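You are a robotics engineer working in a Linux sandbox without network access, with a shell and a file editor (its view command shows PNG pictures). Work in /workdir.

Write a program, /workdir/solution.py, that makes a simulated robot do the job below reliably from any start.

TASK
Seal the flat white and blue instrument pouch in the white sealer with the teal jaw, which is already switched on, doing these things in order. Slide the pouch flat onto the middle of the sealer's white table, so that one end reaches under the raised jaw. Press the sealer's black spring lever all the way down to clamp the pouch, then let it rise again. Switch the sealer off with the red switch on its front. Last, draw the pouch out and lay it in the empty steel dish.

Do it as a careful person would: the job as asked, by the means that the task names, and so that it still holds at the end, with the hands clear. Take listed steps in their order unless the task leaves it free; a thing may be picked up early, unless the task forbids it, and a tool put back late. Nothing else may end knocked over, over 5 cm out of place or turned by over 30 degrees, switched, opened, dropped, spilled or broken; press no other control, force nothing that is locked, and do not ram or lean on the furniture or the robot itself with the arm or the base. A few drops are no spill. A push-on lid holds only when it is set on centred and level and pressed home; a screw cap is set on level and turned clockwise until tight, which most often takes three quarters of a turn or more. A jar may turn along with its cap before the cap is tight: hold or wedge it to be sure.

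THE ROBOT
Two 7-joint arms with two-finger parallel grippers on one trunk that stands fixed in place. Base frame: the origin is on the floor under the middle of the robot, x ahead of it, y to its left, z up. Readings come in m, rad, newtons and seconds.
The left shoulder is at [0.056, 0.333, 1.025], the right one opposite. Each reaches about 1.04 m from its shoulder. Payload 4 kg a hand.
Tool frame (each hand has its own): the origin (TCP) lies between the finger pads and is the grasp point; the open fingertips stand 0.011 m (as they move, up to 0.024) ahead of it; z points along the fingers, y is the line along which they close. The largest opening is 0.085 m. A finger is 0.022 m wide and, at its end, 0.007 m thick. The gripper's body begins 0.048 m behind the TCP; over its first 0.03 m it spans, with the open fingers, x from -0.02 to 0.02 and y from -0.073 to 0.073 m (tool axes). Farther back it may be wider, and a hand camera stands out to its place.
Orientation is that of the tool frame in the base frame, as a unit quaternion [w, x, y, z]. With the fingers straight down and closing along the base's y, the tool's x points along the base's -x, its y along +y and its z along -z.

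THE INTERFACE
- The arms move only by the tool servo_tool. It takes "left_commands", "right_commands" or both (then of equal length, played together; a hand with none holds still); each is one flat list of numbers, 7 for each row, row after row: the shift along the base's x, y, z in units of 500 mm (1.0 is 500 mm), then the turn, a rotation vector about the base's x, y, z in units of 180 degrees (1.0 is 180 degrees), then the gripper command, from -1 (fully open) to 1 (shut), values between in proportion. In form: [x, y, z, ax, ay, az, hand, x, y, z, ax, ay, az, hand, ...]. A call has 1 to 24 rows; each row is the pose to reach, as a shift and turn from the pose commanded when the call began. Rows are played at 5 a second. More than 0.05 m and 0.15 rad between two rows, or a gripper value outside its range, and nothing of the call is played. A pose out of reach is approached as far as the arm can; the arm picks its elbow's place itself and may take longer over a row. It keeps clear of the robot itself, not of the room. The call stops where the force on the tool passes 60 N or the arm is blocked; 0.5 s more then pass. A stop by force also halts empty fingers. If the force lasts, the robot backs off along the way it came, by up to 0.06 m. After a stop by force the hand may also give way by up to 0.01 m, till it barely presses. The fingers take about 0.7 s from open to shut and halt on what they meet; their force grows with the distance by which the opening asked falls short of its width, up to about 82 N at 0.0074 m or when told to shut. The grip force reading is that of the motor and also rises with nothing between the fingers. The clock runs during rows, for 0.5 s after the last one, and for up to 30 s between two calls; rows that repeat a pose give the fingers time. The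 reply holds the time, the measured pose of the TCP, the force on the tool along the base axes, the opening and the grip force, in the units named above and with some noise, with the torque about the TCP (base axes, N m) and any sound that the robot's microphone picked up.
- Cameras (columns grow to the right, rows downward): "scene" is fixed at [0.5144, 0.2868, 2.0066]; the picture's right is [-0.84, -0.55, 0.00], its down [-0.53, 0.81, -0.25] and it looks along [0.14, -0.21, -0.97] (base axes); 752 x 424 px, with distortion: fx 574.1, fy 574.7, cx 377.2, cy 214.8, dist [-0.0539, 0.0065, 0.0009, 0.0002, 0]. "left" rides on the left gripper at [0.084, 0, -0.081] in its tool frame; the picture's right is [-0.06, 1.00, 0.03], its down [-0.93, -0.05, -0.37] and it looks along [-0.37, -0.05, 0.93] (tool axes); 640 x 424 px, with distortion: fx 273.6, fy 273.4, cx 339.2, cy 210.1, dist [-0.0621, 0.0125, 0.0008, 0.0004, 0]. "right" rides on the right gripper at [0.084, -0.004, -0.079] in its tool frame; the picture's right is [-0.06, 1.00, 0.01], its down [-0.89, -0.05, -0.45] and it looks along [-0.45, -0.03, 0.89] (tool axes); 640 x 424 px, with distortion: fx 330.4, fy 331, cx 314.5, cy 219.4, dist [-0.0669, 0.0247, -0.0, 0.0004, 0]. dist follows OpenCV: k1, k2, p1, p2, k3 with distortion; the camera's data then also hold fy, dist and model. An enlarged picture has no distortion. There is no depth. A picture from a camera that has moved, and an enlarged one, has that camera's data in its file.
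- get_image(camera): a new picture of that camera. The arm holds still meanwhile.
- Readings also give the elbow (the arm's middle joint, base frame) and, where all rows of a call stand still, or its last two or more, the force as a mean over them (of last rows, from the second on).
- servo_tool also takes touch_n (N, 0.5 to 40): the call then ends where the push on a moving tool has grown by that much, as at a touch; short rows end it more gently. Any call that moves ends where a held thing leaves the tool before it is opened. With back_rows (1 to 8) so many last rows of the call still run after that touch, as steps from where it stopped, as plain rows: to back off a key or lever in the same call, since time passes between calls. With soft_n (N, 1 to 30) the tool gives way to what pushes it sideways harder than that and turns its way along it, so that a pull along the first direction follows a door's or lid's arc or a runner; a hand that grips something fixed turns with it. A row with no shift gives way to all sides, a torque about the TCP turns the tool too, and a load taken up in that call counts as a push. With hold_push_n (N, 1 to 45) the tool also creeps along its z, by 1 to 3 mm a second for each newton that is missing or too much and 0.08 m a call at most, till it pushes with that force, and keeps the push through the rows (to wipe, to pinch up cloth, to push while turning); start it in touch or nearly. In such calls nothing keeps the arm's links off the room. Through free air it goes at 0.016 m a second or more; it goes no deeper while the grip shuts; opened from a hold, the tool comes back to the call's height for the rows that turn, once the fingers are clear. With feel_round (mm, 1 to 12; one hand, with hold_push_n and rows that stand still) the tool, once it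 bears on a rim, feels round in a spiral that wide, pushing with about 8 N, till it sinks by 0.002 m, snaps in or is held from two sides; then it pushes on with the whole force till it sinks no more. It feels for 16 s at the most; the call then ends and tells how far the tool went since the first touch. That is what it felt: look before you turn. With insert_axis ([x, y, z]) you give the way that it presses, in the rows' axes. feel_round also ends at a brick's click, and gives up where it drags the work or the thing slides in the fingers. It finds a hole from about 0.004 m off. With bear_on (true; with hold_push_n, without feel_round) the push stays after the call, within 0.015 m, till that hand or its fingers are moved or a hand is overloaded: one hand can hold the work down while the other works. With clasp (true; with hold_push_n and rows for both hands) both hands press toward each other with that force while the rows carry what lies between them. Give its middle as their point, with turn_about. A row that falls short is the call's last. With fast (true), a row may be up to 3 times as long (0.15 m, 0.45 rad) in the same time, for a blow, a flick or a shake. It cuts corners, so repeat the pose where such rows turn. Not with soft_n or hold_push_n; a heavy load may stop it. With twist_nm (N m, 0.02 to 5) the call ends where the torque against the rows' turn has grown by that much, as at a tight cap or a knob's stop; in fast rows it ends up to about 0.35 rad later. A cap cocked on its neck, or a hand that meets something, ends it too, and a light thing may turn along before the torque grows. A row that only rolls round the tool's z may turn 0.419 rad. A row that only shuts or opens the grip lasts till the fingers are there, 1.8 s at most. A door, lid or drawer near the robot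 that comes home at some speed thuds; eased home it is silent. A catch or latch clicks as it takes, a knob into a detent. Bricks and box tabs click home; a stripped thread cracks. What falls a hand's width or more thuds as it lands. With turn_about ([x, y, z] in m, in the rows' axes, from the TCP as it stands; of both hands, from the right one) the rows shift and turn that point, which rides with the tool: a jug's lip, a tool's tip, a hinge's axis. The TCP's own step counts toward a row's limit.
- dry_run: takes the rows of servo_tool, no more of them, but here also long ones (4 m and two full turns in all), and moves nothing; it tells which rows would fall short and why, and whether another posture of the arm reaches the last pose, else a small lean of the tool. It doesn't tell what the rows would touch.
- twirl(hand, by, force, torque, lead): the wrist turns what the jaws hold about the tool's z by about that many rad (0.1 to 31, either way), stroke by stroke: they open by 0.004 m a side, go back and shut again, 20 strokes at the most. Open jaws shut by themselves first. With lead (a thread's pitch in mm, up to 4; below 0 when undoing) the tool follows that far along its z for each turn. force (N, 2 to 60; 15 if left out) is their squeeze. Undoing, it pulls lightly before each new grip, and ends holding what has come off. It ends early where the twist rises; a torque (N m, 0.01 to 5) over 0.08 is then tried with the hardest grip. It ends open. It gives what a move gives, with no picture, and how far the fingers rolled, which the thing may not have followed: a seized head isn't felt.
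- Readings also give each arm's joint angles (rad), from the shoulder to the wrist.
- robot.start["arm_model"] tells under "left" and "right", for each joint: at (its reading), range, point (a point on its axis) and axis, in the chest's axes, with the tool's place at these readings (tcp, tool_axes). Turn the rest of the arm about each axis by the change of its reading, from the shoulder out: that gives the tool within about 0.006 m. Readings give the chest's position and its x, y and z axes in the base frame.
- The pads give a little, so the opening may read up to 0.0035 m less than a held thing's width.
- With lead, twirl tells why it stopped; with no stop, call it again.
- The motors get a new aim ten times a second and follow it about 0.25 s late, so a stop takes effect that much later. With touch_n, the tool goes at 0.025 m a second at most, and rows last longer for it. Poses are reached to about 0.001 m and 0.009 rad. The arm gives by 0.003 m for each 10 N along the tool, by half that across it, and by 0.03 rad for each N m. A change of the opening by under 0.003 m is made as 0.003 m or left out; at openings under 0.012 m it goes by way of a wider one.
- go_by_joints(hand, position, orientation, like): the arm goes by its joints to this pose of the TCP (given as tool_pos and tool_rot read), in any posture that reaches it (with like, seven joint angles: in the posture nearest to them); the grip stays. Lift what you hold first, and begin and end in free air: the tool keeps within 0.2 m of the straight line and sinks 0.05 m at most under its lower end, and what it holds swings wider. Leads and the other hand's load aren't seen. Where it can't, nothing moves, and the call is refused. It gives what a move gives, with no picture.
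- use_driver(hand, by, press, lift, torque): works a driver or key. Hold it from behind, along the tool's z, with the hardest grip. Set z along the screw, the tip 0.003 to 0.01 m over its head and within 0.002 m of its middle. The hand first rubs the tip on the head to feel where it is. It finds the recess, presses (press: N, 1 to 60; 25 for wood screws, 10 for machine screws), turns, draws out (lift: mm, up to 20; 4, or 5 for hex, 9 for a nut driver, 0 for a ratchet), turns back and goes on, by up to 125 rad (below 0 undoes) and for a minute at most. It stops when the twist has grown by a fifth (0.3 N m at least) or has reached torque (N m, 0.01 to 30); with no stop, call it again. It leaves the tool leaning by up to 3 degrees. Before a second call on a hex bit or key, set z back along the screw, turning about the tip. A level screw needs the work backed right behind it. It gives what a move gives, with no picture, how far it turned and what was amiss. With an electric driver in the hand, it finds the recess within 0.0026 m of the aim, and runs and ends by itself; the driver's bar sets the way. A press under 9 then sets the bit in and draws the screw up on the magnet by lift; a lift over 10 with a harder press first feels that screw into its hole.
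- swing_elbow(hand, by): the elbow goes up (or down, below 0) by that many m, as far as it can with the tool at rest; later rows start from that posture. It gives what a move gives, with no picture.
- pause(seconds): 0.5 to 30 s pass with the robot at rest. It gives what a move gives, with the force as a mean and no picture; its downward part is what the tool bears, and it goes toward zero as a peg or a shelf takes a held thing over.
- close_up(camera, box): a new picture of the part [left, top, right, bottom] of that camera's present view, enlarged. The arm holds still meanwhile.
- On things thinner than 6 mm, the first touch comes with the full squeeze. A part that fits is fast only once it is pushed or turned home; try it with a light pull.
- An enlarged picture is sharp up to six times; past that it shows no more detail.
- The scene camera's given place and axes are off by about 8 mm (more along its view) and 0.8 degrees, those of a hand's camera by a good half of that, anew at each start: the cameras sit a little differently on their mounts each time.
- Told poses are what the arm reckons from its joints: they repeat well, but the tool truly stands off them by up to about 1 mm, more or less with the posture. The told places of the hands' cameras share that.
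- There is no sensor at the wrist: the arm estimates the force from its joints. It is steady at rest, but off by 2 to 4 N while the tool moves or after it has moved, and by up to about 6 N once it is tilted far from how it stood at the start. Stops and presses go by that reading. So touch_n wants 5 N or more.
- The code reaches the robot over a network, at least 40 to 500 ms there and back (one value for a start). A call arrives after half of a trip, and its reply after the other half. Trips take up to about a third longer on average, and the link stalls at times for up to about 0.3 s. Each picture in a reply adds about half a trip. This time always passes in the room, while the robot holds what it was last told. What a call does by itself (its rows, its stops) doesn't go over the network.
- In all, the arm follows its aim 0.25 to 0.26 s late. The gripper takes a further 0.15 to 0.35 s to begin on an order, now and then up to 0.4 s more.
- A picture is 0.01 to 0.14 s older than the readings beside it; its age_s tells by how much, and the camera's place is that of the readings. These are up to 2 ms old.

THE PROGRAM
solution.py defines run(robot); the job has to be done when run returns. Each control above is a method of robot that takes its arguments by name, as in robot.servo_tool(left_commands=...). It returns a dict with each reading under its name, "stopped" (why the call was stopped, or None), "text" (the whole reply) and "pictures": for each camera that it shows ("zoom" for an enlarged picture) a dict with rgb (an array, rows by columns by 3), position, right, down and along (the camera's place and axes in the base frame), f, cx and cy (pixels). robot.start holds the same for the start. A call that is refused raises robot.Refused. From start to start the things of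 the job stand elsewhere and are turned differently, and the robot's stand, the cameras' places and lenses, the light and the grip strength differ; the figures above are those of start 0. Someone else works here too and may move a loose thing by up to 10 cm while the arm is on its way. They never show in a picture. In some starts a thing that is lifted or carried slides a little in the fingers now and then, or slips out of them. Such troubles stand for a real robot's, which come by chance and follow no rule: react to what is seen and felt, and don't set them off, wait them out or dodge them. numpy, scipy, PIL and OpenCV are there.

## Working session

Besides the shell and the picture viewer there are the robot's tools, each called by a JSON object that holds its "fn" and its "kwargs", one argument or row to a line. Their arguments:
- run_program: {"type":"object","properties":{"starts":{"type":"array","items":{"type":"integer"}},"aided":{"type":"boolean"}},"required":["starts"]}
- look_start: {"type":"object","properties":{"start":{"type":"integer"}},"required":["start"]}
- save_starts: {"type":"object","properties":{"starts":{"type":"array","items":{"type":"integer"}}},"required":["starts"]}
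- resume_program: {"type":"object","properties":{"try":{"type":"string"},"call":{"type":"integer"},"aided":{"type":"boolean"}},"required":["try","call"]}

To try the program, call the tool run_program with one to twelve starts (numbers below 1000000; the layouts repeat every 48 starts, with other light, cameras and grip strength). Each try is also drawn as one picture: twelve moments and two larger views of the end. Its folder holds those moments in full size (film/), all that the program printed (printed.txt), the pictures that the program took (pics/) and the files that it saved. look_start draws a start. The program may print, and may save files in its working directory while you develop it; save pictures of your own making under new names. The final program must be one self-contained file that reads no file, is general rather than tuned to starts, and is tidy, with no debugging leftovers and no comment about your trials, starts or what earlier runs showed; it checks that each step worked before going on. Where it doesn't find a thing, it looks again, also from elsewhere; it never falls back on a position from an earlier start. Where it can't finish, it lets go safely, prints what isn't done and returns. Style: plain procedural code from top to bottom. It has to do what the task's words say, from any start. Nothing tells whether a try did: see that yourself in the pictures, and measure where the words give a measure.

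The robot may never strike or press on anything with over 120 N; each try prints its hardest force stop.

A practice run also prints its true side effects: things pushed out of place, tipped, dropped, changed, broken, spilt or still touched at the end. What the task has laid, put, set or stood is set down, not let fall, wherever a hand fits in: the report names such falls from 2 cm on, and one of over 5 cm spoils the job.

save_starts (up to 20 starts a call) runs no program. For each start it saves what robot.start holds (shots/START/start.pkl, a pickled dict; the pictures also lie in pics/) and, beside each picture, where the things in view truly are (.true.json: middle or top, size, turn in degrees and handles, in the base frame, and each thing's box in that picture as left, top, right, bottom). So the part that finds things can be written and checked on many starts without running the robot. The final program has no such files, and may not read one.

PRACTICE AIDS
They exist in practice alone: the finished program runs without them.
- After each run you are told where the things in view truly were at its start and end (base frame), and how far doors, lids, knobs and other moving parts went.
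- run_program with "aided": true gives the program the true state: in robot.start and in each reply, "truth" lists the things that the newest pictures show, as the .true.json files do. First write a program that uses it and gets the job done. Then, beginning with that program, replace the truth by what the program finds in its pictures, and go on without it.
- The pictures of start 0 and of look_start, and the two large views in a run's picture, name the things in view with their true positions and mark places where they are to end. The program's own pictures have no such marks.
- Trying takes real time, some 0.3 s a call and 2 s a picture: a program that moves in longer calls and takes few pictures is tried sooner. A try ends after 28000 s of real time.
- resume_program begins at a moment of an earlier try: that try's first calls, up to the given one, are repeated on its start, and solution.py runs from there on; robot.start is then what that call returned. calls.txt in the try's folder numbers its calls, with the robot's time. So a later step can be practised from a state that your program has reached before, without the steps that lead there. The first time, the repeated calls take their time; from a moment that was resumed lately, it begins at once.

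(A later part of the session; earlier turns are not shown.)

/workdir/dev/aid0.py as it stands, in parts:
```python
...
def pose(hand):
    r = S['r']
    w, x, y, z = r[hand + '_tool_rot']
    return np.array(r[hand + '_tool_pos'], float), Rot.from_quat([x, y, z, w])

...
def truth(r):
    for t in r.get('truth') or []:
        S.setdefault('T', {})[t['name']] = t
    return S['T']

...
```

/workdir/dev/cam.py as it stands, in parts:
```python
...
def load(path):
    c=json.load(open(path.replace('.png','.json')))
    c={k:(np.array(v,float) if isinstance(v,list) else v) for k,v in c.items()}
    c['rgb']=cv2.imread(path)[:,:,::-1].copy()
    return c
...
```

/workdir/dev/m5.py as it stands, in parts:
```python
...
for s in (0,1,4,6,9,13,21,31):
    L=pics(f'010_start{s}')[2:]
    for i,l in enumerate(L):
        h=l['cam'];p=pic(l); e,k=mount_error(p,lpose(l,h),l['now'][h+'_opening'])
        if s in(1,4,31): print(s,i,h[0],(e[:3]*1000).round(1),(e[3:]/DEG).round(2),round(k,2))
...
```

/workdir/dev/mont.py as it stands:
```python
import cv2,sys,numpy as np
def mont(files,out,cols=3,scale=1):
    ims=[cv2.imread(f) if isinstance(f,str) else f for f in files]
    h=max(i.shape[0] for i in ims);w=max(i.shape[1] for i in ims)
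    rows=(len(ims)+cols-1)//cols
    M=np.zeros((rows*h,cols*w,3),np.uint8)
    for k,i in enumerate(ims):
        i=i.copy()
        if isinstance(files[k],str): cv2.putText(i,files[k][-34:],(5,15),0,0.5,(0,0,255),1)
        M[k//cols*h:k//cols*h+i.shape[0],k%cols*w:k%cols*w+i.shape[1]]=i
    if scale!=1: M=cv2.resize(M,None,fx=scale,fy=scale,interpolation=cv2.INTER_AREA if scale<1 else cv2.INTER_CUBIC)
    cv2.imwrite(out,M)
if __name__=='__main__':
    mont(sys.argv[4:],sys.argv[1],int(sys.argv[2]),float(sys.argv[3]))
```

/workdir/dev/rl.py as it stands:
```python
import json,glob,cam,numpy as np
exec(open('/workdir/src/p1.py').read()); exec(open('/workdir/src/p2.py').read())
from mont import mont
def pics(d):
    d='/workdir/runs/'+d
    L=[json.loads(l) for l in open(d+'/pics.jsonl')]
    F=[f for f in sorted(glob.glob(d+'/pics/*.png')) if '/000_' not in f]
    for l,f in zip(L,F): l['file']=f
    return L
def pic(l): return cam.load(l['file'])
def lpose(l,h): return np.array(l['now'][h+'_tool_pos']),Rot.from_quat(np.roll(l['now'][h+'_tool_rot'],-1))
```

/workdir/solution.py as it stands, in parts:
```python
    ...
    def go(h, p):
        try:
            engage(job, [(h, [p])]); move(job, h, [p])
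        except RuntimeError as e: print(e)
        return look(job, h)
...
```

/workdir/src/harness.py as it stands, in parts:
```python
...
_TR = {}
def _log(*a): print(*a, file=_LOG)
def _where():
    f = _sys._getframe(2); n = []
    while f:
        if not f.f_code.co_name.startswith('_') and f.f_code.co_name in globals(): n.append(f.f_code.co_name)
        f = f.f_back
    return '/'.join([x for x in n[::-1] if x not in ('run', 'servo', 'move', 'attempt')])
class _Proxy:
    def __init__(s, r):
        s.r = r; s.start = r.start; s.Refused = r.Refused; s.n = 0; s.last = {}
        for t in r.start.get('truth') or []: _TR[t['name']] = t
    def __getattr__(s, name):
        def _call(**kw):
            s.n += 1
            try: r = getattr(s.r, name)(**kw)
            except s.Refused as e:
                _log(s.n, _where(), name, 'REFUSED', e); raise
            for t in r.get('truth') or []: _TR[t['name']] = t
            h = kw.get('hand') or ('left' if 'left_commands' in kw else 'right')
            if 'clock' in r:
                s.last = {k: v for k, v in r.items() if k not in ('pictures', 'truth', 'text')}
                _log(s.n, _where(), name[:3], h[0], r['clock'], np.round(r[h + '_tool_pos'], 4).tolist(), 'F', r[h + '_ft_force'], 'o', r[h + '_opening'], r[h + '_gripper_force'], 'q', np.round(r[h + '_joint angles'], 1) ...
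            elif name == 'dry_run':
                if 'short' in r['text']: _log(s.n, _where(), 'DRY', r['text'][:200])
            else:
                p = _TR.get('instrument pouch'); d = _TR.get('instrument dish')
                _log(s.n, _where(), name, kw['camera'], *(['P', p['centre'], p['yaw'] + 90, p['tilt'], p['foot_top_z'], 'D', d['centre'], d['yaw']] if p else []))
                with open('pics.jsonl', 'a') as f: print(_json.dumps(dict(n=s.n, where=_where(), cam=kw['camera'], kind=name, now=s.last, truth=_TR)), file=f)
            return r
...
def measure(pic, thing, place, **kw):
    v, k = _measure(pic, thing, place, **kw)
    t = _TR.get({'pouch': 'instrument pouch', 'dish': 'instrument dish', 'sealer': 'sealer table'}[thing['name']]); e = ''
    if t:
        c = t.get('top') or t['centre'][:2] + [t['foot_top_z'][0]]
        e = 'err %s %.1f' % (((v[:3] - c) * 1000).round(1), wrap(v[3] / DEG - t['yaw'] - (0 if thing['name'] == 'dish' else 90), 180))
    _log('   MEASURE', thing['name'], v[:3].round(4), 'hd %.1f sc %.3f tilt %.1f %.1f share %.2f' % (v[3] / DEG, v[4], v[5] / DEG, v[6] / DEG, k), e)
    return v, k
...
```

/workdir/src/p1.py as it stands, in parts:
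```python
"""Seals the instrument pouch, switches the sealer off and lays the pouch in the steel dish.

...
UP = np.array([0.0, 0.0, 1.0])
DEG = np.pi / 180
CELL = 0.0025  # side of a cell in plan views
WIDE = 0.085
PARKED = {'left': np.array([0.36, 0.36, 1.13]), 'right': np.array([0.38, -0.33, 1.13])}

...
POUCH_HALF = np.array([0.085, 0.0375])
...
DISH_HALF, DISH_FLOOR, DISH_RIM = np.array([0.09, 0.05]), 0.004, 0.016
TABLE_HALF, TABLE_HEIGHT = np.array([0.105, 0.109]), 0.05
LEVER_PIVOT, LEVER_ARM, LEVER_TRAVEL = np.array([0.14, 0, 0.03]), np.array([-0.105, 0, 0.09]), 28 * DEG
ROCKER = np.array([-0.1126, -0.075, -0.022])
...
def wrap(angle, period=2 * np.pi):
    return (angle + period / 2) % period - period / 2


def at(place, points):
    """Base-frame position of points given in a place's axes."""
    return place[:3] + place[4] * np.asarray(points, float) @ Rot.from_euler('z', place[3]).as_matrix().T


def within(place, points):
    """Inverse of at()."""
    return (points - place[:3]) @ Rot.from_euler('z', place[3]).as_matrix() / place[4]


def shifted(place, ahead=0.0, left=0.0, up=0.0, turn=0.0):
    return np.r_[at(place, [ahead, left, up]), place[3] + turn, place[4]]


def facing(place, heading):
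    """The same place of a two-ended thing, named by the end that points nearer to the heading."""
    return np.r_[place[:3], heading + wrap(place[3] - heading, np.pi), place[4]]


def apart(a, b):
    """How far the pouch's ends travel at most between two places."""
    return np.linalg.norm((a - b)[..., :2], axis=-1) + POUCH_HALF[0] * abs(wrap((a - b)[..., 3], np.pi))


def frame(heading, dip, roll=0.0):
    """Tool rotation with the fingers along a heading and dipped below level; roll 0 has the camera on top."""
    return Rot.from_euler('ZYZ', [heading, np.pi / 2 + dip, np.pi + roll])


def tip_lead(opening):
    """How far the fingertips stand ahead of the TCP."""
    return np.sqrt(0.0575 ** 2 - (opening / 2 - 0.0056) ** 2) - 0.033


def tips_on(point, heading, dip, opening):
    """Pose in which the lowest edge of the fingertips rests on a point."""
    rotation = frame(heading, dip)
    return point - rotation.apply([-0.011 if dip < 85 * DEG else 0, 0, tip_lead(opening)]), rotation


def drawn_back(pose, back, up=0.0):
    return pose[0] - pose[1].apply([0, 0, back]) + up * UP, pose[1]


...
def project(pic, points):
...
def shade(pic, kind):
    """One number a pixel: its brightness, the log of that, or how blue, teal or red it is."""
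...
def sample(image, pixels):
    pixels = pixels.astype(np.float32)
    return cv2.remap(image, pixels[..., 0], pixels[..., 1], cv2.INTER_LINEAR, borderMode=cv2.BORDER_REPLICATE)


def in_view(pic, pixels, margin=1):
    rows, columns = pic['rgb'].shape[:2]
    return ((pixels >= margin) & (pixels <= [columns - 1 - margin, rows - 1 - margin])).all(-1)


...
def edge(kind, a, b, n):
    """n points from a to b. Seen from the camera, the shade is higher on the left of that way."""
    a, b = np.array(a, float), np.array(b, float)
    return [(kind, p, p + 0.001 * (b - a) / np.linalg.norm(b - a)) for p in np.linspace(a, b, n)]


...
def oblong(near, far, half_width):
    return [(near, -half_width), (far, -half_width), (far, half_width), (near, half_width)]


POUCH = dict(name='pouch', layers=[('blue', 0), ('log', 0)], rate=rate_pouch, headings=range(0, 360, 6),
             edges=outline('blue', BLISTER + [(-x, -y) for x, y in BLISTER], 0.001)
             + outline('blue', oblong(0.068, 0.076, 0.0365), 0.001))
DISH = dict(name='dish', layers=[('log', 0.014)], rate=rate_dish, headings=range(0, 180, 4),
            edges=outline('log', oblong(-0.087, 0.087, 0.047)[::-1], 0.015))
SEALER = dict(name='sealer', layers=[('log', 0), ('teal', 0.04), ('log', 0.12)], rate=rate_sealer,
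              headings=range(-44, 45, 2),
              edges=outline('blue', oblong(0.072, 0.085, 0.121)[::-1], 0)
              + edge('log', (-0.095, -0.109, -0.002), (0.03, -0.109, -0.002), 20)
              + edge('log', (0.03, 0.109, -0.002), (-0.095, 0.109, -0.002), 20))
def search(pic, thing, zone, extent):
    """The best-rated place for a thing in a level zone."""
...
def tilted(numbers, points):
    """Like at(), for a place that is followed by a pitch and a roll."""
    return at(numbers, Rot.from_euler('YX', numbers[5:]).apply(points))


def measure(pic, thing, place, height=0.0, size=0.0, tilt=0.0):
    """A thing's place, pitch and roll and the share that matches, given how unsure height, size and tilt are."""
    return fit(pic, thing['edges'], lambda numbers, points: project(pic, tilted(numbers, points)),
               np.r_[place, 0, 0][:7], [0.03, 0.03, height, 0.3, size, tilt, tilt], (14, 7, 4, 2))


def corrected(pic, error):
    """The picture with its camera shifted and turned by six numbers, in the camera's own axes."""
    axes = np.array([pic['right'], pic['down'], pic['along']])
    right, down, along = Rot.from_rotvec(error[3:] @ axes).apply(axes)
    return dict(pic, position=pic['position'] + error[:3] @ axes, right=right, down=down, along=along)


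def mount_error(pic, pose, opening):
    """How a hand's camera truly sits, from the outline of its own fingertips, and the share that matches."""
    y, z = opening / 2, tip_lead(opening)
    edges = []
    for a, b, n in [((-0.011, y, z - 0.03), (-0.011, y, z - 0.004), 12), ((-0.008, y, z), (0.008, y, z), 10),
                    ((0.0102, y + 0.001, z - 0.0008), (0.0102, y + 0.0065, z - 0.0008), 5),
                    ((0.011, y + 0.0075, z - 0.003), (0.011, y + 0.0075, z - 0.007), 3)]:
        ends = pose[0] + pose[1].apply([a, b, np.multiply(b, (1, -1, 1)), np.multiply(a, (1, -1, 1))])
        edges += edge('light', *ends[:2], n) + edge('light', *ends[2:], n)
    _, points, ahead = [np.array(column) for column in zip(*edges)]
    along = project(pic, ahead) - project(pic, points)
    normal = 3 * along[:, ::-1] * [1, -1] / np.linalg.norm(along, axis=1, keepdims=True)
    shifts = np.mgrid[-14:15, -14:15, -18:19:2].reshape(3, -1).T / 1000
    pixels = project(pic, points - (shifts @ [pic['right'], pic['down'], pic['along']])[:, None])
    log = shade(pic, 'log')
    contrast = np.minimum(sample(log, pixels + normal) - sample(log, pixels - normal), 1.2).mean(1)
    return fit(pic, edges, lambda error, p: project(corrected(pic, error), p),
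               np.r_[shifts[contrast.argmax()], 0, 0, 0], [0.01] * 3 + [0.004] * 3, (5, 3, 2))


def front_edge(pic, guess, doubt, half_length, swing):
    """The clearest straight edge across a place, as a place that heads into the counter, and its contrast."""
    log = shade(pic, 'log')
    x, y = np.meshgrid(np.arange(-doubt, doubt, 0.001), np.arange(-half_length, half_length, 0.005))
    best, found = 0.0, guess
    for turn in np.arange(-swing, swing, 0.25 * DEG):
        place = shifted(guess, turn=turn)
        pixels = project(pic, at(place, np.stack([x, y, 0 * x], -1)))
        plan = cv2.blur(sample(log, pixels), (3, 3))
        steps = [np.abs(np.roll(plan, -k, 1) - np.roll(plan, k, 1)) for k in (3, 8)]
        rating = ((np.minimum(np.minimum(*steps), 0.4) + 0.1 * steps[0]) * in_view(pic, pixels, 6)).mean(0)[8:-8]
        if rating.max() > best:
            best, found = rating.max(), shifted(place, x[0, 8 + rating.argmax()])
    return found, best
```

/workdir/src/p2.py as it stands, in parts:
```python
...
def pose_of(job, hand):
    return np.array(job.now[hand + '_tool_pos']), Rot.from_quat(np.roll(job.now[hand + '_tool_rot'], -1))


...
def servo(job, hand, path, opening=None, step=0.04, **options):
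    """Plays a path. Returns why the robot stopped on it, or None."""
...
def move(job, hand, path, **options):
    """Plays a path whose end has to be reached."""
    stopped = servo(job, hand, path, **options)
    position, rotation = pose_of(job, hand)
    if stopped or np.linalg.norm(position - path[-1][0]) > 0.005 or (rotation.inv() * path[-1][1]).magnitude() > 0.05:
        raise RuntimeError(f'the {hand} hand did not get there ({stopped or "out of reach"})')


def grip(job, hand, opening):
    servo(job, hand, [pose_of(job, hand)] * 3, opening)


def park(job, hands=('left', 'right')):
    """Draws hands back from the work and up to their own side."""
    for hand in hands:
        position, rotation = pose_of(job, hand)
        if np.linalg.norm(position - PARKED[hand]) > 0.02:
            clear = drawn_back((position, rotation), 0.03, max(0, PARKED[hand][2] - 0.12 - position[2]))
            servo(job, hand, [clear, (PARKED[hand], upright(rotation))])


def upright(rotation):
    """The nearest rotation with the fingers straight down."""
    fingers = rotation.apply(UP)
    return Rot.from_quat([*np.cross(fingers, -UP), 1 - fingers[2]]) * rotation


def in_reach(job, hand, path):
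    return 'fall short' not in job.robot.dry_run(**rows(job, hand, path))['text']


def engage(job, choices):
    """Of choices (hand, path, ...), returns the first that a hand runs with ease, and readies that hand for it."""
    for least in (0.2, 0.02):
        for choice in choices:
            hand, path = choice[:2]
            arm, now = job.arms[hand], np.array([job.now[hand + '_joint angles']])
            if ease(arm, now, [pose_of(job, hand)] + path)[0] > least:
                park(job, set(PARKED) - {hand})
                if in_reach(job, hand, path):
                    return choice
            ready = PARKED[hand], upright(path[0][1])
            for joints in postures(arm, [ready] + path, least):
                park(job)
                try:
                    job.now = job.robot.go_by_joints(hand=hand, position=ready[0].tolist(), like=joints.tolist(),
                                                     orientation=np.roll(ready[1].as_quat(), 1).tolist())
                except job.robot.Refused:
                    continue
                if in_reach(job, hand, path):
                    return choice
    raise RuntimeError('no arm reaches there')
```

View /workdir/view/a.png

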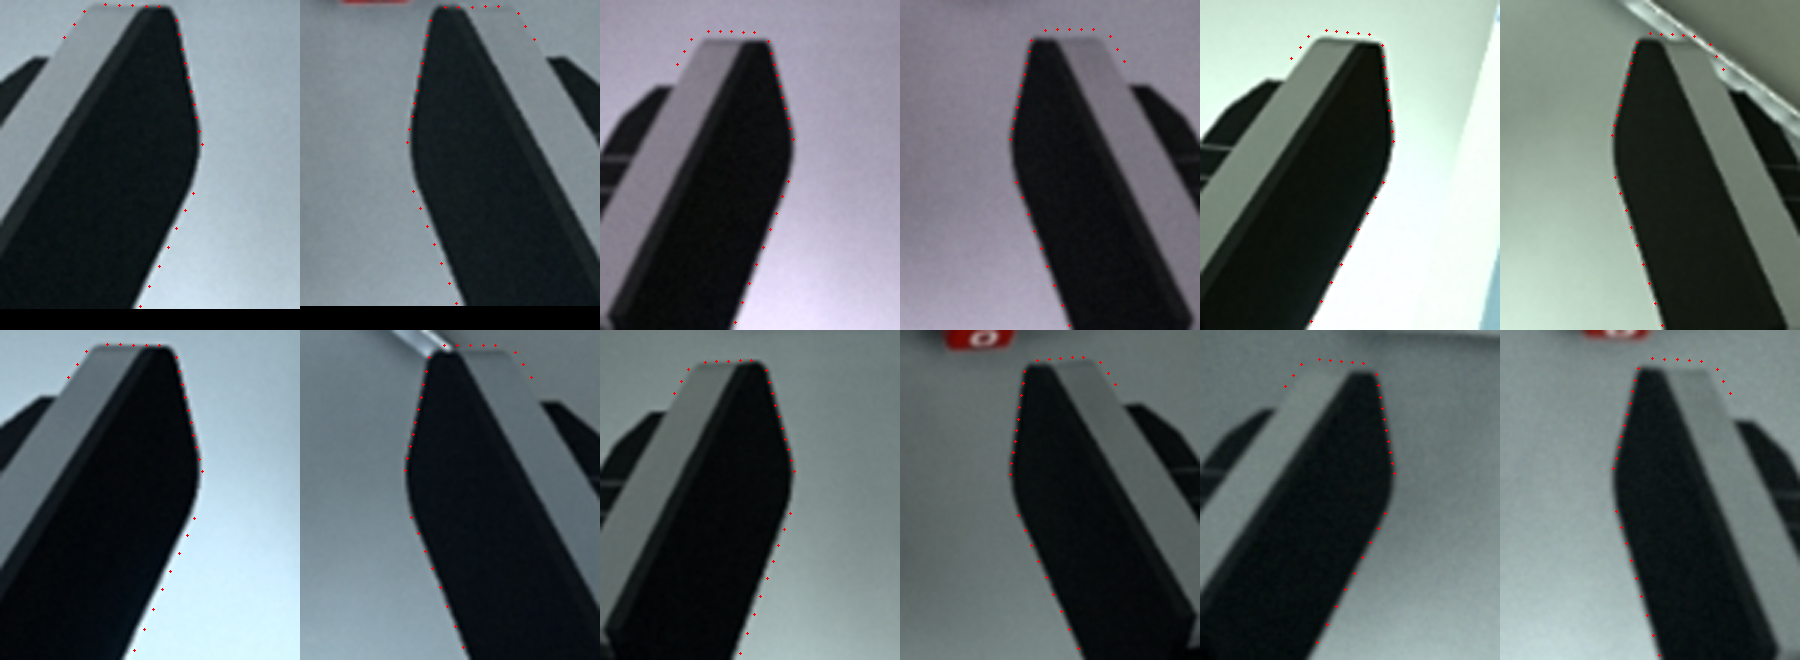

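```bash
cd /workdir/dev && cat > m6.py <<'E'
exec(open('rl.py').read())
src=open('/workdir/src/p1.py').read()
a=src.index('def mount_error'); b=src.index('def front_edge'); old=src[a:b]
i=old.index('((0.0102'); j=old.index(']:\n        ends')
V={'old':old}
for o in (0.0012,0.0017,0.0022):
    V[o]=old[:i]+f"((0.011, y + {o}, z - 0.003), (0.011, y + {o}, z - 0.025), 10)"+old[j:]
for name,code in V.items():
    exec(code); SD=[];K=[];ER=[];M=[]
    for s in (0,1,4,6,9,13,21,31):
        L=pics(f'010_start{s}')[2:]; E=[]
        for l in L:
            h=l['cam']; e,k=mount_error(pic(l),lpose(l,h),l['now'][h+'_opening']); E.append(e);K.append(k)
        E=np.array(E); SD+=[E[0]-E[2],E[3]-E[4]]; M+=[E[0],E[3]]
        row=[]
        for i,c,th,n,o in ((2,0,DISH,'instrument dish',0),(3,3,SEALER,'sealer table',90),(4,3,POUCH,'instrument pouch',90)):
            t=L[i]['truth'][n]; P=np.array((t.get('top') or t['centre'][:2]+[t['foot_top_z'][0]])+[(t['yaw']+o)*DEG,1])
            p=corrected(pic(L[i]),E[c]); v,k=measure(p,th,P,size=.03)
            d=v[:3]-P[:3]; r=p['right']
            row+=[1000*d@np.cross(UP,r),1000*d@r,(v[3]-P[3])/DEG,100*(v[4]-1)]
        ER.append(row)
    u=np.r_[[1000]*3,[1/DEG]*3]
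    print(name,'share',np.percentile(K,[0,10,50]).round(2),'diff',(np.sqrt(np.mean(np.square(SD),0))*u).round(2),'mean',(np.mean(M,0)*u).round(1)); print('  ',np.mean(ER,0).round(1),'\n  ',np.std(ER,0).round(1))
E
python3 m6.py
```

```text
old share [0.73 0.78 0.93] diff [0.55 0.39 0.6  0.02 0.02 0.2 ] mean [ 1.5 -0.2  1.8  0.   0.  -0.1]
   [ 0.8  0.2 -0.1  0.6  0.1 -0.6 -0.1  0.2  1.4 -0.5 -0.3 -0.2] 
   [1.  0.5 0.3 0.4 1.7 1.3 0.4 0.4 0.7 0.5 0.3 0.3]
0.0012 share [0.84 0.92 1.  ] diff [0.57 0.5  0.46 0.01 0.12 0.09] mean [ 1.4  0.4  1.9 -0.   0.1 -0.1]
   [ 0.2  0.2 -0.1  0.6 -1.4 -0.3 -0.1 -0.2  0.4 -0.4 -0.2 -0. ] 
   [0.9 0.4 0.4 0.4 1.5 0.6 0.3 0.4 0.5 0.6 0.3 0.3]
0.0017 share [0.81 0.92 1.  ] diff [0.5  0.51 0.46 0.01 0.03 0.09] mean [ 1.5 -0.   1.7  0.  -0.  -0.1]
   [ 0.7  0.2 -0.1  0.7 -0.7 -0.5 -0.1  0.1  1.  -0.4 -0.3 -0.1] 
   [0.9 0.4 0.4 0.4 1.4 1.  0.3 0.4 0.5 0.6 0.4 0.3]
0.0022 share [0.81 0.86 0.96] diff [0.46 0.58 0.5  0.01 0.06 0.11] mean [ 1.6 -0.7  1.4  0.  -0.  -0. ]
   [ 1.4  0.2 -0.2  0.8  0.4 -0.6 -0.1  0.4  1.7 -0.5 -0.4 -0.1] 
   [1.  0.5 0.5 0.4 1.4 1.2 0.3 0.3 0.5 0.6 0.5 0.3]
```

```bash
cd /workdir/dev && python3 - <<'E'
p='/workdir/src/p1.py'; s=open(p).read()
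i=s.index('((0.0102'); j=s.index(']:\n        ends')
s=s[:i]+"((0.011, y + 0.0014, z - 0.003), (0.011, y + 0.0014, z - 0.025), 10)"+s[j:]
s=s.replace("oblong(-0.087, 0.087, 0.047)","oblong(-0.0875, 0.0875, 0.0473)").replace("outline of its own fingertips","outline of its own finger pads")
open(p,'w').write(s)
E
cat > m7.py <<'E'
exec(open('rl.py').read())
import pickle,time
for s in (0,1,4,6,9,13,21,31):
    L=pics(f'010_start{s}')
    o=''
    for i,th,n,off in ((0,POUCH,'instrument pouch',90),(1,DISH,'instrument dish',0)):
        t=L[i]['truth'][n]; P=np.array((t['centre'][:2]+[t['foot_top_z'][0]])+[(t['yaw']+off)*DEG,1])
        p=pic(L[i]); g=search(p,th,P,(.03,.03)); v,k=measure(p,th,g,size=.03); w,k2=measure(p,th,g,size=.03,tilt=.2)
        other=DISH if th is POUCH else POUCH
        o+=f" | {((v[:2]-P[:2])*1000).round(1)} {wrap(v[3]-P[3],np.pi)/DEG:.1f} sc {v[4]:.3f} k {k:.2f} tilt {(w[5:]/DEG).round(1)} false {measure(p,other,search(p,other,P,(.03,.03)),size=.03)[1]:.2f}"
    print(s,o)
E=[]
for s in range(36):
    st=pickle.load(open(f'/workdir/shots/{s}/start.pkl','rb')); T=cam.truth(s); p=st['pictures']['scene']; t=time.time()
    S=search(p,SEALER,np.array([.8,0,.91,0,1]),(.3,.55)); v,k=measure(p,SEALER,S,size=.01)
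    E.append([*(S[:2]-T['sealer table']['top'][:2])*1000,S[3]/DEG-T['sealer table']['yaw']-90,k,time.time()-t]+st['left_tool_pos']+st['right_tool_pos'])
print(np.min(E,0).round(2).tolist(),np.max(E,0).round(2).tolist())
E
python3 m7.py
```

```text
0  | [ 2.9 13.5] -0.3 sc 1.009 k 1.00 tilt [3.5 4.3] false 0.31 | [-0.5 13.7] 0.1 sc 0.997 k 1.00 tilt [-0.8 -0.2] false 0.03
1  | [-2.4 -1. ] 0.5 sc 1.018 k 1.00 tilt [0.3 0.2] false 0.23 | [-0.6 -7.8] 0.8 sc 1.021 k 1.00 tilt [-0.3 -2.5] false 0.25
4  | [-13.9  -3.7] -1.5 sc 0.995 k 1.00 tilt [0.9 0.4] false 0.16 | [-17.7  -1.8] -1.4 sc 0.993 k 1.00 tilt [ 0.4 -0.1] false 0.14
6  | [-12.6   1. ] -0.6 sc 1.018 k 1.00 tilt [-0.2 -0.4] false 0.36 | [-14.4  -2.8] -0.9 sc 1.014 k 1.00 tilt [0.3 0.3] false 0.17
9  | [-12.6 -12.8] 0.2 sc 1.000 k 1.00 tilt [3.5 0. ] false 0.32 | [-12.6 -11.7] 0.6 sc 0.999 k 1.00 tilt [-2.   0.4] false 0.19
13  | [  5.6 -15. ] 0.1 sc 1.012 k 1.00 tilt [ 0.6 -1.3] false 0.24 | [  9.3 -19.9] 0.3 sc 1.016 k 1.00 tilt [2.1 1.1] false 0.30
21  | [-0.1 -4.6] -0.4 sc 1.017 k 1.00 tilt [12.1 -2.7] false 0.34 | [ -4.6 -12.2] -0.8 sc 1.020 k 1.00 tilt [-0.4  0.6] false 0.17
31  | [-4.4 -0.5] -0.3 sc 1.009 k 1.00 tilt [1.6 0.8] false 0.30 | [-3.3 -1.2] -0.0 sc 1.003 k 1.00 tilt [-0.5  0.4] false 0.27
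[-18.99, -23.04, -2.0, 0.58, 0.54, 0.26, 0.15, 1.17, 0.34, -0.16, 1.17] [15.95, 13.14, 2.0, 0.95, 0.63, 0.4, 0.62, 1.27, 0.46, -0.04, 1.23]
```

```bash
cd /workdir/src && python3 - <<'E'
s=open('p1.py').read()
s=s.replace('''WIDE = 0.085
''','''WIDE, ASTRIDE, AJAR = 0.085, 0.046, 0.03  # openings: to look, to slide the pouch, to take its end
SHALLOW, STEEP = 20 * DEG, 52 * DEG  # slopes of the held pouch: over an edge, over the dish
''')
s=s.replace("np.r_[place, 0, 0][:7]","np.r_[place, 0, 0]")
open('p1.py','w').write(s)
s=open('p2.py').read()
a=s.index('def park'); b=s.index('def upright')
s=s[:a]+'''def by_joints(job, hand, pose, **posture):
    """Goes to a pose by the joints. Returns whether the robot agreed."""
    try:
        job.now = job.robot.go_by_joints(hand=hand, position=pose[0].tolist(),
                                         orientation=np.roll(pose[1].as_quat(), 1).tolist(), **posture)
    except job.robot.Refused:
        return False
    return True


def park(job, hands=('left', 'right')):
    """Draws hands back from the work and up to their own side."""
    for hand in hands:
        position, rotation = pose_of(job, hand)
        home = PARKED[hand], upright(rotation)
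        if position[2] < home[0][2] - 0.1:
            servo(job, hand, [drawn_back((position, rotation), 0.02, home[0][2] - 0.1 - position[2])])
        if np.linalg.norm(position - home[0]) > 0.02:
            servo(job, hand, [home])
        if np.linalg.norm(pose_of(job, hand)[0] - home[0]) > 0.02:
            by_joints(job, hand, home, like=job.now[hand + '_joint angles'])


'''+s[b:]
a=s.index("                try:\n                    job.now"); b=s.index("    raise RuntimeError('no arm")
s=s[:a]+'''                if by_joints(job, hand, ready, like=joints.tolist()) and in_reach(job, hand, path):
                    return choice
'''+s[b:]
s+='''def go(job, hand, pose, opening=WIDE):
    engage(job, [(hand, [pose])])
    move(job, hand, [pose], opening=opening)


def touch(job, hand, pose, opening, doubt):
    """Lowers the fingertips onto a surface that is expected at a pose, give or take a height."""
    if not (servo(job, hand, [drawn_back(pose, 0, doubt)], opening, step=0.01, touch_n=8)
            or servo(job, hand, [drawn_back(pose, 0, -doubt)], step=0.0025, touch_n=6)):
        raise RuntimeError('the fingers met nothing where a surface should be')


'''
open('p2.py','w').write(s)
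s=open('harness.py').read()
s=s.replace("""*[v for k, v in r.items() if 'reach' in k])
""","""*[v for k, v in r.items() if 'reach' in k])
                p = _TR.get('instrument pouch')
                if p and p != getattr(s, '_p'):
                    s._p = p; R = Rot.from_quat(np.roll(r[h + '_tool_rot'], -1))
                    _log('      TRUE', p['centre'], p['yaw'] + 90, p['tilt'], p['foot_top_z'], 'intool', (1000 * R.inv().apply(np.array(p['centre']) - r[h + '_tool_pos'])).round(0))
                if 'lever' in _where() and _TR: _log('      LEVER', _TR['sealer lever']['now'])
""").replace("s.n = 0;","s.n = 0; s._p = None;")
open('harness.py','w').write(s)
E
cat > p3.py <<'E'
# ---------------------------------------------------------------- finding things

def look(job, camera):
    return corrected(job.robot.get_image(camera=camera)['pictures'][camera], job.mounts[camera])


def look_closely(job, camera, pic, point, radius=0.15):
    """An enlarged picture of what lies round a point."""
    half = radius * pic['f'] / ((point - pic['position']) @ pic['along'])
    box = np.clip(project(pic, point) + [[-half], [half]], 0, pic['rgb'].shape[1::-1])
    reply = job.robot.close_up(camera=camera, box=box.astype(int).ravel().tolist())
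    return corrected(reply['pictures']['zoom'], job.mounts[camera])


def recognise(pic, thing, near, doubt):
    """The place of a thing that lies within some distance of a guess and at its height, or None."""
    numbers, share = measure(pic, thing, search(pic, thing, near, (doubt, doubt)), size=0.03)
    return numbers[:5] if share > 0.5 and abs(numbers[4] - 1) < 0.12 else None


def find(job, thing, zones):
    """Looks for a thing with the scene camera and, if that doesn't show it, with the hands from several sides."""
    park(job)
    for camera, y in [('scene', None), ('left', 0.25), ('right', -0.05), ('right', -0.3), ('scene', None)]:
        if camera != 'scene':
            go(job, camera, (np.array([0.46, y, 1.15]), frame(0, 45 * DEG)))
        pic = look(job, camera)
        for zone, extent in zones:
            place = search(pic, thing, zone, extent)
            if in_view(pic, project(pic, place[:3])):
                place = recognise(look_closely(job, camera, pic, place[:3]), thing, place, 0.02)
                if place is not None:
                    return place
    raise RuntimeError(f"the {thing['name']} was not found")


def counter_zone(job):
    return shifted(job.edge, 0.15), (0.17, 0.6)


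def calibrate(job, hand, view):
    """Learns how a hand's camera sits, with the bare counter behind the fingers. Returns the picture."""
    best = 0.0, None, None
    for aside in (0, -0.04, 0.04):
        go(job, hand, (view[0] + [0, aside, 0], view[1]))
        pic = job.robot.get_image(camera=hand)['pictures'][hand]
        error, share = mount_error(pic, pose_of(job, hand), job.now[hand + '_opening'])
        if share > best[0]:
            best = share, error, pic
        if share > 0.9:
            break
    if best[0] < 0.55:
        raise RuntimeError(f'the {hand} camera does not show its fingers clearly')
    job.mounts[hand] = best[1]
    return corrected(best[2], best[1])


def sealer_view(sealer):
    return at(sealer, [-0.17, 0, 0.08]), frame(sealer[3], 33 * DEG)


def survey(job):
    """Measures the sealer and the counter's front edge, and takes their height by touch."""
    rough = find(job, SEALER, [(np.array([0.8, 0, job.now['chest position'][2] - 0.115, 0, 1]), (0.3, 0.55))])
    rough[4] = 1
    guess = np.array([rough[0] - 0.37, 0.05, rough[2] - TABLE_HEIGHT, 0, 1])
    guess, _ = front_edge(look(job, 'scene'), guess, 0.15, 0.42, 25 * DEG)
    calibrate(job, 'right', (at(guess, [0.11, -0.05, 0.16]), frame(guess[3], 40 * DEG)))
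    go(job, 'right', (at(guess, [0, -0.05, 0.19]), frame(guess[3], 62 * DEG)))
    edge_pic = look(job, 'right')

    pic = calibrate(job, 'left', sealer_view(rough))
    fits = [measure(pic, SEALER, shifted(rough, x, y), height=0.02) for x in (0, -0.02, 0.02) for y in (0, -0.02, 0.02)]
    sealer, share = max(fits, key=lambda found: found[1])
    if share < 0.7:
        raise RuntimeError('the sealer is not clear in the hand camera')
    spot = tips_on(at(sealer, [-0.05, 0, 0]), sealer[3], 50 * DEG, ASTRIDE)
    go(job, 'left', drawn_back(spot, 0, 0.04), ASTRIDE)
    touch(job, 'left', spot, ASTRIDE, 0.02)
    sealer[2] += pose_of(job, 'left')[0][2] - spot[0][2]
    move(job, 'left', [drawn_back(spot, 0, 0.04), sealer_view(sealer)])
    sealer, share = measure(pic, SEALER, sealer[:5], size=0.03)
    guess[2] = sealer[2] - TABLE_HEIGHT * sealer[4]
    job.edge, contrast = front_edge(edge_pic, guess, 0.05, 0.25, 5 * DEG)
    job.sealer = sealer[:5]
    if share < 0.7 or contrast < 0.08:
        raise RuntimeError("the sealer or the counter's edge is not clear in the hand cameras")


# ---------------------------------------------------------------- sliding the pouch

def on_table(job, place):
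    return bool((np.abs(within(job.sealer, place[:3])[:2]) < TABLE_HALF).all())


def matched(goal, pouch):
    """A goal with the pouch's scale, and with the one of its two headings that is nearer to the pouch's."""
    return np.r_[facing(goal, pouch[3])[:4], pouch[4]]


def crowding(job, places):
    """By how much the pouch at each place comes too near to the dish, the sealer and the counter's edge."""
    ahead, left = np.mgrid[-1:1:7j, -1:1:3j].reshape(2, -1) * POUCH_HALF[:, None]
    cos, sin = np.cos(places[..., 3:4]), np.sin(places[..., 3:4])
    points = places[..., None, :3] + np.stack([cos * ahead - sin * left, sin * ahead + cos * left, 0 * cos * left], -1)
    total = np.maximum(0, 0.09 - within(job.edge, places[..., :3])[..., 0])
    for thing, half in ((job.dish, DISH_HALF), (job.sealer, TABLE_HALF)):
        total = total + np.maximum(0, 0.025 - (np.abs(within(thing, points)[..., :2]) - half).max(-1).min(-1))
    return total


def next_stop(job, pouch, goal):
    """Where the next stroke ends, on the best of many two-legged routes over the counter."""
    chance = np.random.default_rng(0)
    bends = pouch + chance.random((400, 1)) * (goal - pouch) + chance.normal(size=(400, 5)) * [0.07, 0.07, 0, 0, 0]
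    bends = np.vstack([goal, bends[apart(pouch, bends) > 0.03]])
    cost = sum(apart(a, b) * (1 + 100 * crowding(job, np.linspace(a, b, 8)).mean(0))
               for a, b in ((pouch, bends), (bends, goal)))
    cost[1:] += 0.05
    bend = bends[cost.argmin()]
    return pouch + (bend - pouch) / (1 + int(apart(pouch, bend) / 0.16))


def stroke(pouch, target, dip, aligned):
    """Above the pouch, on it, on it at the target, and above that. A leaning hand presses behind the middle."""
    start, end = [tips_on(at(place, [-0.025 if aligned and dip < 85 * DEG else 0, 0, 0.001]),
                          place[3] if aligned else 0, dip, ASTRIDE) for place in (pouch, target)]
    return [drawn_back(start, 0.07), start, end, drawn_back(end, 0.07)]


def drag(job, hand, path):
    touch(job, hand, path[1], ASTRIDE, 0.012)
    here = pose_of(job, hand)
    servo(job, hand, [here, here, drawn_back(path[2], 0, here[0][2] - path[1][0][2])], step=0.012,
          hold_push_n=job.push, insert_axis=[0, 0, -1])
    servo(job, hand, [drawn_back(pose_of(job, hand), 0.01, 0.015)])


def slide(job, goal, tolerance):
    """Slides the pouch to a place in strokes, with two fingertips astride its blister, and looks after each."""
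    for _ in range(15):
        pouch, job.pouch = job.pouch, None
        goal = matched(goal, pouch)
        if on_table(job, goal):
            target, styles = goal, [('left', 50 * DEG, True)]
        else:
            hands = sorted(PARKED, key=lambda h: -np.linalg.norm(pose_of(job, h)[0] - PARKED[h]))
            target = next_stop(job, pouch, goal)
            styles = [(hand, *style) for style in ((90 * DEG, True), (55 * DEG, False)) for hand in hands]
        hand, path, style = engage(job, [(hand, stroke(pouch, target, *style), style) for hand, *style in styles])
        move(job, hand, path[:1], opening=WIDE)
        seen = recognise(look(job, hand), POUCH, pouch, 0.13)
        if seen is None:
            raise RuntimeError('the pouch is not where it was')
        job.pouch = facing(seen, pouch[3])
        if apart(job.pouch, goal) < tolerance:
            return
        if apart(job.pouch, pouch) < 0.03:
            drag(job, hand, stroke(job.pouch, target, *style))
            job.pouch = target
    raise RuntimeError('the pouch does not slide to its place')


# ---------------------------------------------------------------- carrying the pouch

def propped(place, slope, dip, opening, side, depth=0.017, lift=0.0):
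    """Pose in which the lower finger props up the near end of a pouch whose far end stays where it lies."""
    near = at(place, POUCH_HALF[0] * np.array([1 - 2 * np.cos(slope), 0, 2 * np.sin(slope)])) + lift * UP
    return (near + frame(place[3], dip).apply([opening / 2, 0, depth - tip_lead(opening)]),
            frame(place[3], dip, side * 90 * DEG))


def scoop(place, side):
    """From above and behind an overhanging end to under it, and up till the pouch lies along the fingers."""
    return ([propped(shifted(place, back), 0, SHALLOW, AJAR, side, lift=lift)
             for back, lift in ((-0.05, 0.1), (-0.035, -0.006), (0, -0.006))]
            + [propped(place, slope * DEG, SHALLOW, AJAR, side) for slope in (0, 7.5, 15)])


def carry(job, source, target, slope, side):
    """From a grip at one place to above another, with the pouch's far end just higher than the sealer's table."""
    middle = (source + target) / 2
    middle[:3] = at(job.edge, np.minimum(within(job.edge, middle[:3]), [0.13, np.inf, np.inf]))
    return [propped(place, dip, dip, 0, side, lift=job.sealer[2] + 0.012 - place[2])
            for place, dip in ((source, SHALLOW), (middle, (SHALLOW + slope) / 2), (target, slope))]


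def lowering(place, side):
    """Stands the far end on a place, lets the near end down on the lower finger, and draws the finger out."""
    ahead = shifted(place, 0.002)
    return ([propped(shifted(place, -0.004), STEEP, STEEP, 0, side, lift=0.001)]
            + [propped(ahead, slope * DEG, STEEP, ASTRIDE, side, depth) for slope, depth in
               ((44, 0.018), (34, 0.018), (24, 0.018), (14, 0.018), (10, 0.012), (8, 0.008), (8, -0.02))])


def take(job, hand, side):
    """Takes the pouch's overhanging end by its faces."""
    path, job.pouch = scoop(job.pouch, side), None
    move(job, hand, path[:2], opening=AJAR, step=0.03)
    if not servo(job, hand, path[2:], step=0.01, touch_n=10):
        grip(job, hand, 0)
        if job.now[hand + '_opening'] > 0.0003:
            job.holder = hand, side
            return
        grip(job, hand, AJAR)
        servo(job, hand, path[:1:-1], step=0.01)
    servo(job, hand, path[1::-1])
    raise RuntimeError('the fingers missed the pouch')


def front_of_table(job, turn):
    """Where the pouch lies on the sealer's table with its near end overhanging."""
    return shifted(shifted(job.sealer, -TABLE_HALF[0] - 0.035, turn=turn), POUCH_HALF[0])


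def bring_to_edge(job):
    """Slides the pouch, clear of the dish, till one end overhangs the counter's front edge."""
    job.pouch = facing(job.pouch, -60 * DEG)
    spots = np.array([[shifted(job.edge, 0.1, y - job.edge[1], turn=turn) for turn in np.arange(0, 3.1, 0.4)]
                      for y in np.arange(0.06, 0.3, 0.02)])
    spot = spots[(crowding(job, spots).max(1) + 0.1 * spots[:, 0, 1]).argmin(), 0]
    station = shifted(spot, -0.065)
    spot[3] = station[3] = np.clip(3 * (spot[1] - 0.1), job.edge[3], 0.5)
    slide(job, spot, 0.025)
    slide(job, station, 0.008)
    job.pouch = facing(job.pouch, station[3])


def locate_pouch(job):
    if job.pouch is None:
        job.pouch = find(job, POUCH, [counter_zone(job), (shifted(job.sealer, -0.04), (0.07, 0.11))])
        job.pouch[2] = job.sealer[2] if on_table(job, job.pouch) else job.edge[2]
    job.pouch = facing(job.pouch, job.sealer[3])


# ---------------------------------------------------------------- the steps

def insert_pouch(job):
    """Sets the pouch on the front of the sealer's table and slides it to the middle, one end under the jaw."""
    job.dish = find(job, DISH, [counter_zone(job)])
    locate_pouch(job)
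    if not on_table(job, job.pouch):
        bring_to_edge(job)
        targets = [matched(front_of_table(job, turn * DEG), job.pouch) for turn in (0, 15, 30)]
        _, path, target = engage(job, [('right', scoop(job.pouch, 1) + carry(job, job.pouch, target, SHALLOW, 1)
                                        + scoop(target, 1)[::-1], target) for target in targets])
        way = carry(job, job.pouch, target, SHALLOW, 1) + [propped(target, SHALLOW, SHALLOW, 0, 1, lift=0.001)]
        take(job, 'right', 1)
        move(job, 'right', way, step=0.025)
        grip(job, 'right', AJAR)
        job.holder, job.pouch = None, target
        move(job, 'right', scoop(target, 1)[::-1], step=0.012)
    job.handover = job.pouch
    slide(job, job.sealer, 0.004)


def lever_pose(sealer, angle):
    """The shut fingers lying across the lever's bar."""
    rotation = frame(sealer[3], 30 * DEG)
    return at(sealer, LEVER_PIVOT + Rot.from_euler('y', -angle).apply(LEVER_ARM)) + rotation.apply([0.022, 0, 0]), rotation


def lever_angle(job):
    position, rotation = pose_of(job, 'left')
    arm = within(job.sealer, position - rotation.apply([0.022, 0, 0])) - LEVER_PIVOT
    return np.arctan2(arm[2], arm[0]) - np.arctan2(LEVER_ARM[2], LEVER_ARM[0])


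def press_lever(job):
    """Presses the lever down to its stop, holds it there a moment, and lets it rise under the fingers."""
    arc = [lever_pose(job.sealer, angle) for angle in np.linspace(-8 * DEG, LEVER_TRAVEL - 3 * DEG, 5)]
    approach = [sealer_view(job.sealer), lever_pose(shifted(job.sealer, -0.1), -8 * DEG), arc[0]]
    engage(job, [('left', approach + arc)])
    move(job, 'left', approach, opening=0)
    servo(job, 'left', arc + arc[-1:] * 2, step=0.008)
    angles = [lever_angle(job)]
    for _ in range(4):
        push = float(np.clip(job.now['left_ft_force'][2] + 8, 12, 45))
        servo(job, 'left', [pose_of(job, 'left')] * 6, hold_push_n=push, insert_axis=[0, 0, -1])
        angles.append(lever_angle(job))
        if angles[-1] - angles[-2] < 0.7 * DEG:
            break
    print('lever', np.round(np.array(angles) / DEG, 1))
    servo(job, 'left', arc[::-1], step=0.01)
    move(job, 'left', approach[::-1])
    if max(angles) < LEVER_TRAVEL - 2 * DEG:
        raise RuntimeError('the lever did not go all the way down')


def see_rocker(job):
    """Where across the sealer's front the red rocker is, and how tall it looks from above: less once it is off."""
    move(job, 'left', [(at(job.sealer, ROCKER + [-0.052, 0, 0.032]), frame(job.sealer[3], 30 * DEG))], opening=0)
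    pic = look(job, 'left')
    y, z = np.meshgrid(np.arange(-0.02, 0.02, 0.0005), np.arange(-0.025, 0.04, 0.0005))
    red = sample(shade(pic, 'red'), project(pic, at(job.sealer, ROCKER + np.stack([0 * y, y, z], -1))))
    rocker = red > max(0.4, 0.4 * red.max())
    if rocker.sum() < 300:
        raise RuntimeError('the red switch is not in sight')
    print('rocker', y[rocker].mean().round(4), np.percentile(z[rocker], [1, 99]), red.max())
    return y[rocker].mean(), np.ptp(np.percentile(z[rocker], [1, 99]))


def switch_off(job):
    """Pushes the rocker's lower half in with a corner of the shut fingers, no harder than it takes."""
    rotation = frame(job.sealer[3], 55 * DEG)

    def push(aside):
        return [(at(job.sealer, ROCKER + [ahead, aside, up]) - rotation.apply([0.011, 0, tip_lead(0)]), rotation)
                for ahead, up in ((-0.014, -0.007), (-0.003, -0.007), (0.002, -0.009), (0.018, -0.011))]

    engage(job, [('left', [sealer_view(job.sealer)] + push(0))])
    move(job, 'left', [sealer_view(job.sealer)], opening=0)
    aside, before = see_rocker(job)
    for force in (8, 16, 28, 40):
        move(job, 'left', push(aside)[:1], step=0.02)
        servo(job, 'left', push(aside), step=0.002, touch_n=force)
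        move(job, 'left', push(aside)[:1], step=0.02)
        aside, height = see_rocker(job)
        if height < 0.88 * before:
            move(job, 'left', [sealer_view(job.sealer)])
            return
    raise RuntimeError('the switch did not go over')


def in_dish(job, hand):
    """Looks down into the dish. Returns whether the pouch lies in it."""
    go(job, hand, dish_view(job.dish))
    pic = look(job, hand)
    dish, share = measure(pic, DISH, job.dish)
    pouch, share = measure(pic, POUCH, search(pic, POUCH, shifted(dish, up=DISH_FLOOR), (0.06, 0.06)), height=0.02, tilt=0.2)
    corners = within(dish, tilted(pouch, [(x, y, 0) for x, y in oblong(-POUCH_HALF[0], *POUCH_HALF)]))
    print('corners', (corners * 1000).round().tolist())
    return share > 0.7 and (np.abs(corners) < np.r_[DISH_HALF + 0.002, DISH_RIM - 0.003]).all()


def dish_view(dish):
    return dish[:3] + [-0.05, 0, 0.11], frame(0, 65 * DEG)


def lay_in_dish(job):
    """Draws the pouch out from under the jaw, takes it and lays it in the dish."""
    locate_pouch(job)
    if on_table(job, job.pouch):
        slide(job, job.handover, 0.006)
    else:
        bring_to_edge(job)
    job.dish = find(job, DISH, [counter_zone(job)])
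    go(job, 'right', dish_view(job.dish))
    dish = recognise(look(job, 'right'), DISH, job.dish, 0.13)
    if dish is None:
        raise RuntimeError('the dish is not where it was')
    job.dish = facing(dish, -25 * DEG)
    choices = []
    for hand in ('right', 'left'):
        for turn in (0, np.pi, -np.pi):
            target = np.r_[shifted(job.dish, up=DISH_FLOOR, turn=turn)[:4], job.pouch[4]]
            side = 1 if target[3] < 30 * DEG else -1
            if abs(target[3]) < 135 * DEG:
                way = carry(job, job.pouch, target, STEEP, side)
                choices.append((hand, scoop(job.pouch, side) + way + lowering(target, side), way, target, side))
    hand, _, way, target, side = engage(job, choices)
    take(job, hand, side)
    move(job, hand, way, step=0.025)
    recognise(look(job, hand), DISH, job.dish, 0.13)
    look_closely(job, 'scene', job.robot.start['pictures']['scene'], target[:3] + 0.06 * UP)
    path = lowering(target, side)
    move(job, hand, path[:1], step=0.008, touch_n=8)
    grip(job, hand, 0.024)
    job.holder = None
    move(job, hand, path[1:2] * 3, opening=ASTRIDE, step=0.006)
    move(job, hand, path[2:], step=0.007)
    move(job, hand, [drawn_back(path[-1], 0.02, 0.08)])
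    if not in_dish(job, 'right'):
        print('NOT IN DISH')


def run(robot):
    arms = {hand: {key: np.array(value, float) for key, value in
                   dict(robot.start['arm_model'][hand], chest=robot.start['chest position']).items()} for hand in PARKED}
    job = SimpleNamespace(robot=robot, now=robot.start, arms=arms, opening=dict.fromkeys(PARKED, WIDE), push=5,
                          mounts=dict.fromkeys(['left', 'right', 'scene'], np.zeros(6)), pouch=None, holder=None)
    for step in (survey, insert_pouch, press_lever, switch_off, lay_in_dish):
        try:
            step(job)
        except (RuntimeError, robot.Refused) as trouble:
            print('FAILED', step.__name__, trouble)
            look(job, 'scene')
            return
    park(job)
E
cat > build.sh <<'E'
cd /workdir/src; if [ "$1" = final ]; then cat p1.py p2.py p3.py > ../solution.py; else cat p1.py p2.py p3.py harness.py $2 > ../solution.py; fi; python3 -m py_compile ../solution.py && wc -l ../solution.py; rm -rf ../__pycache__
E
sh build.sh
```

```text
881 ../solution.py
```

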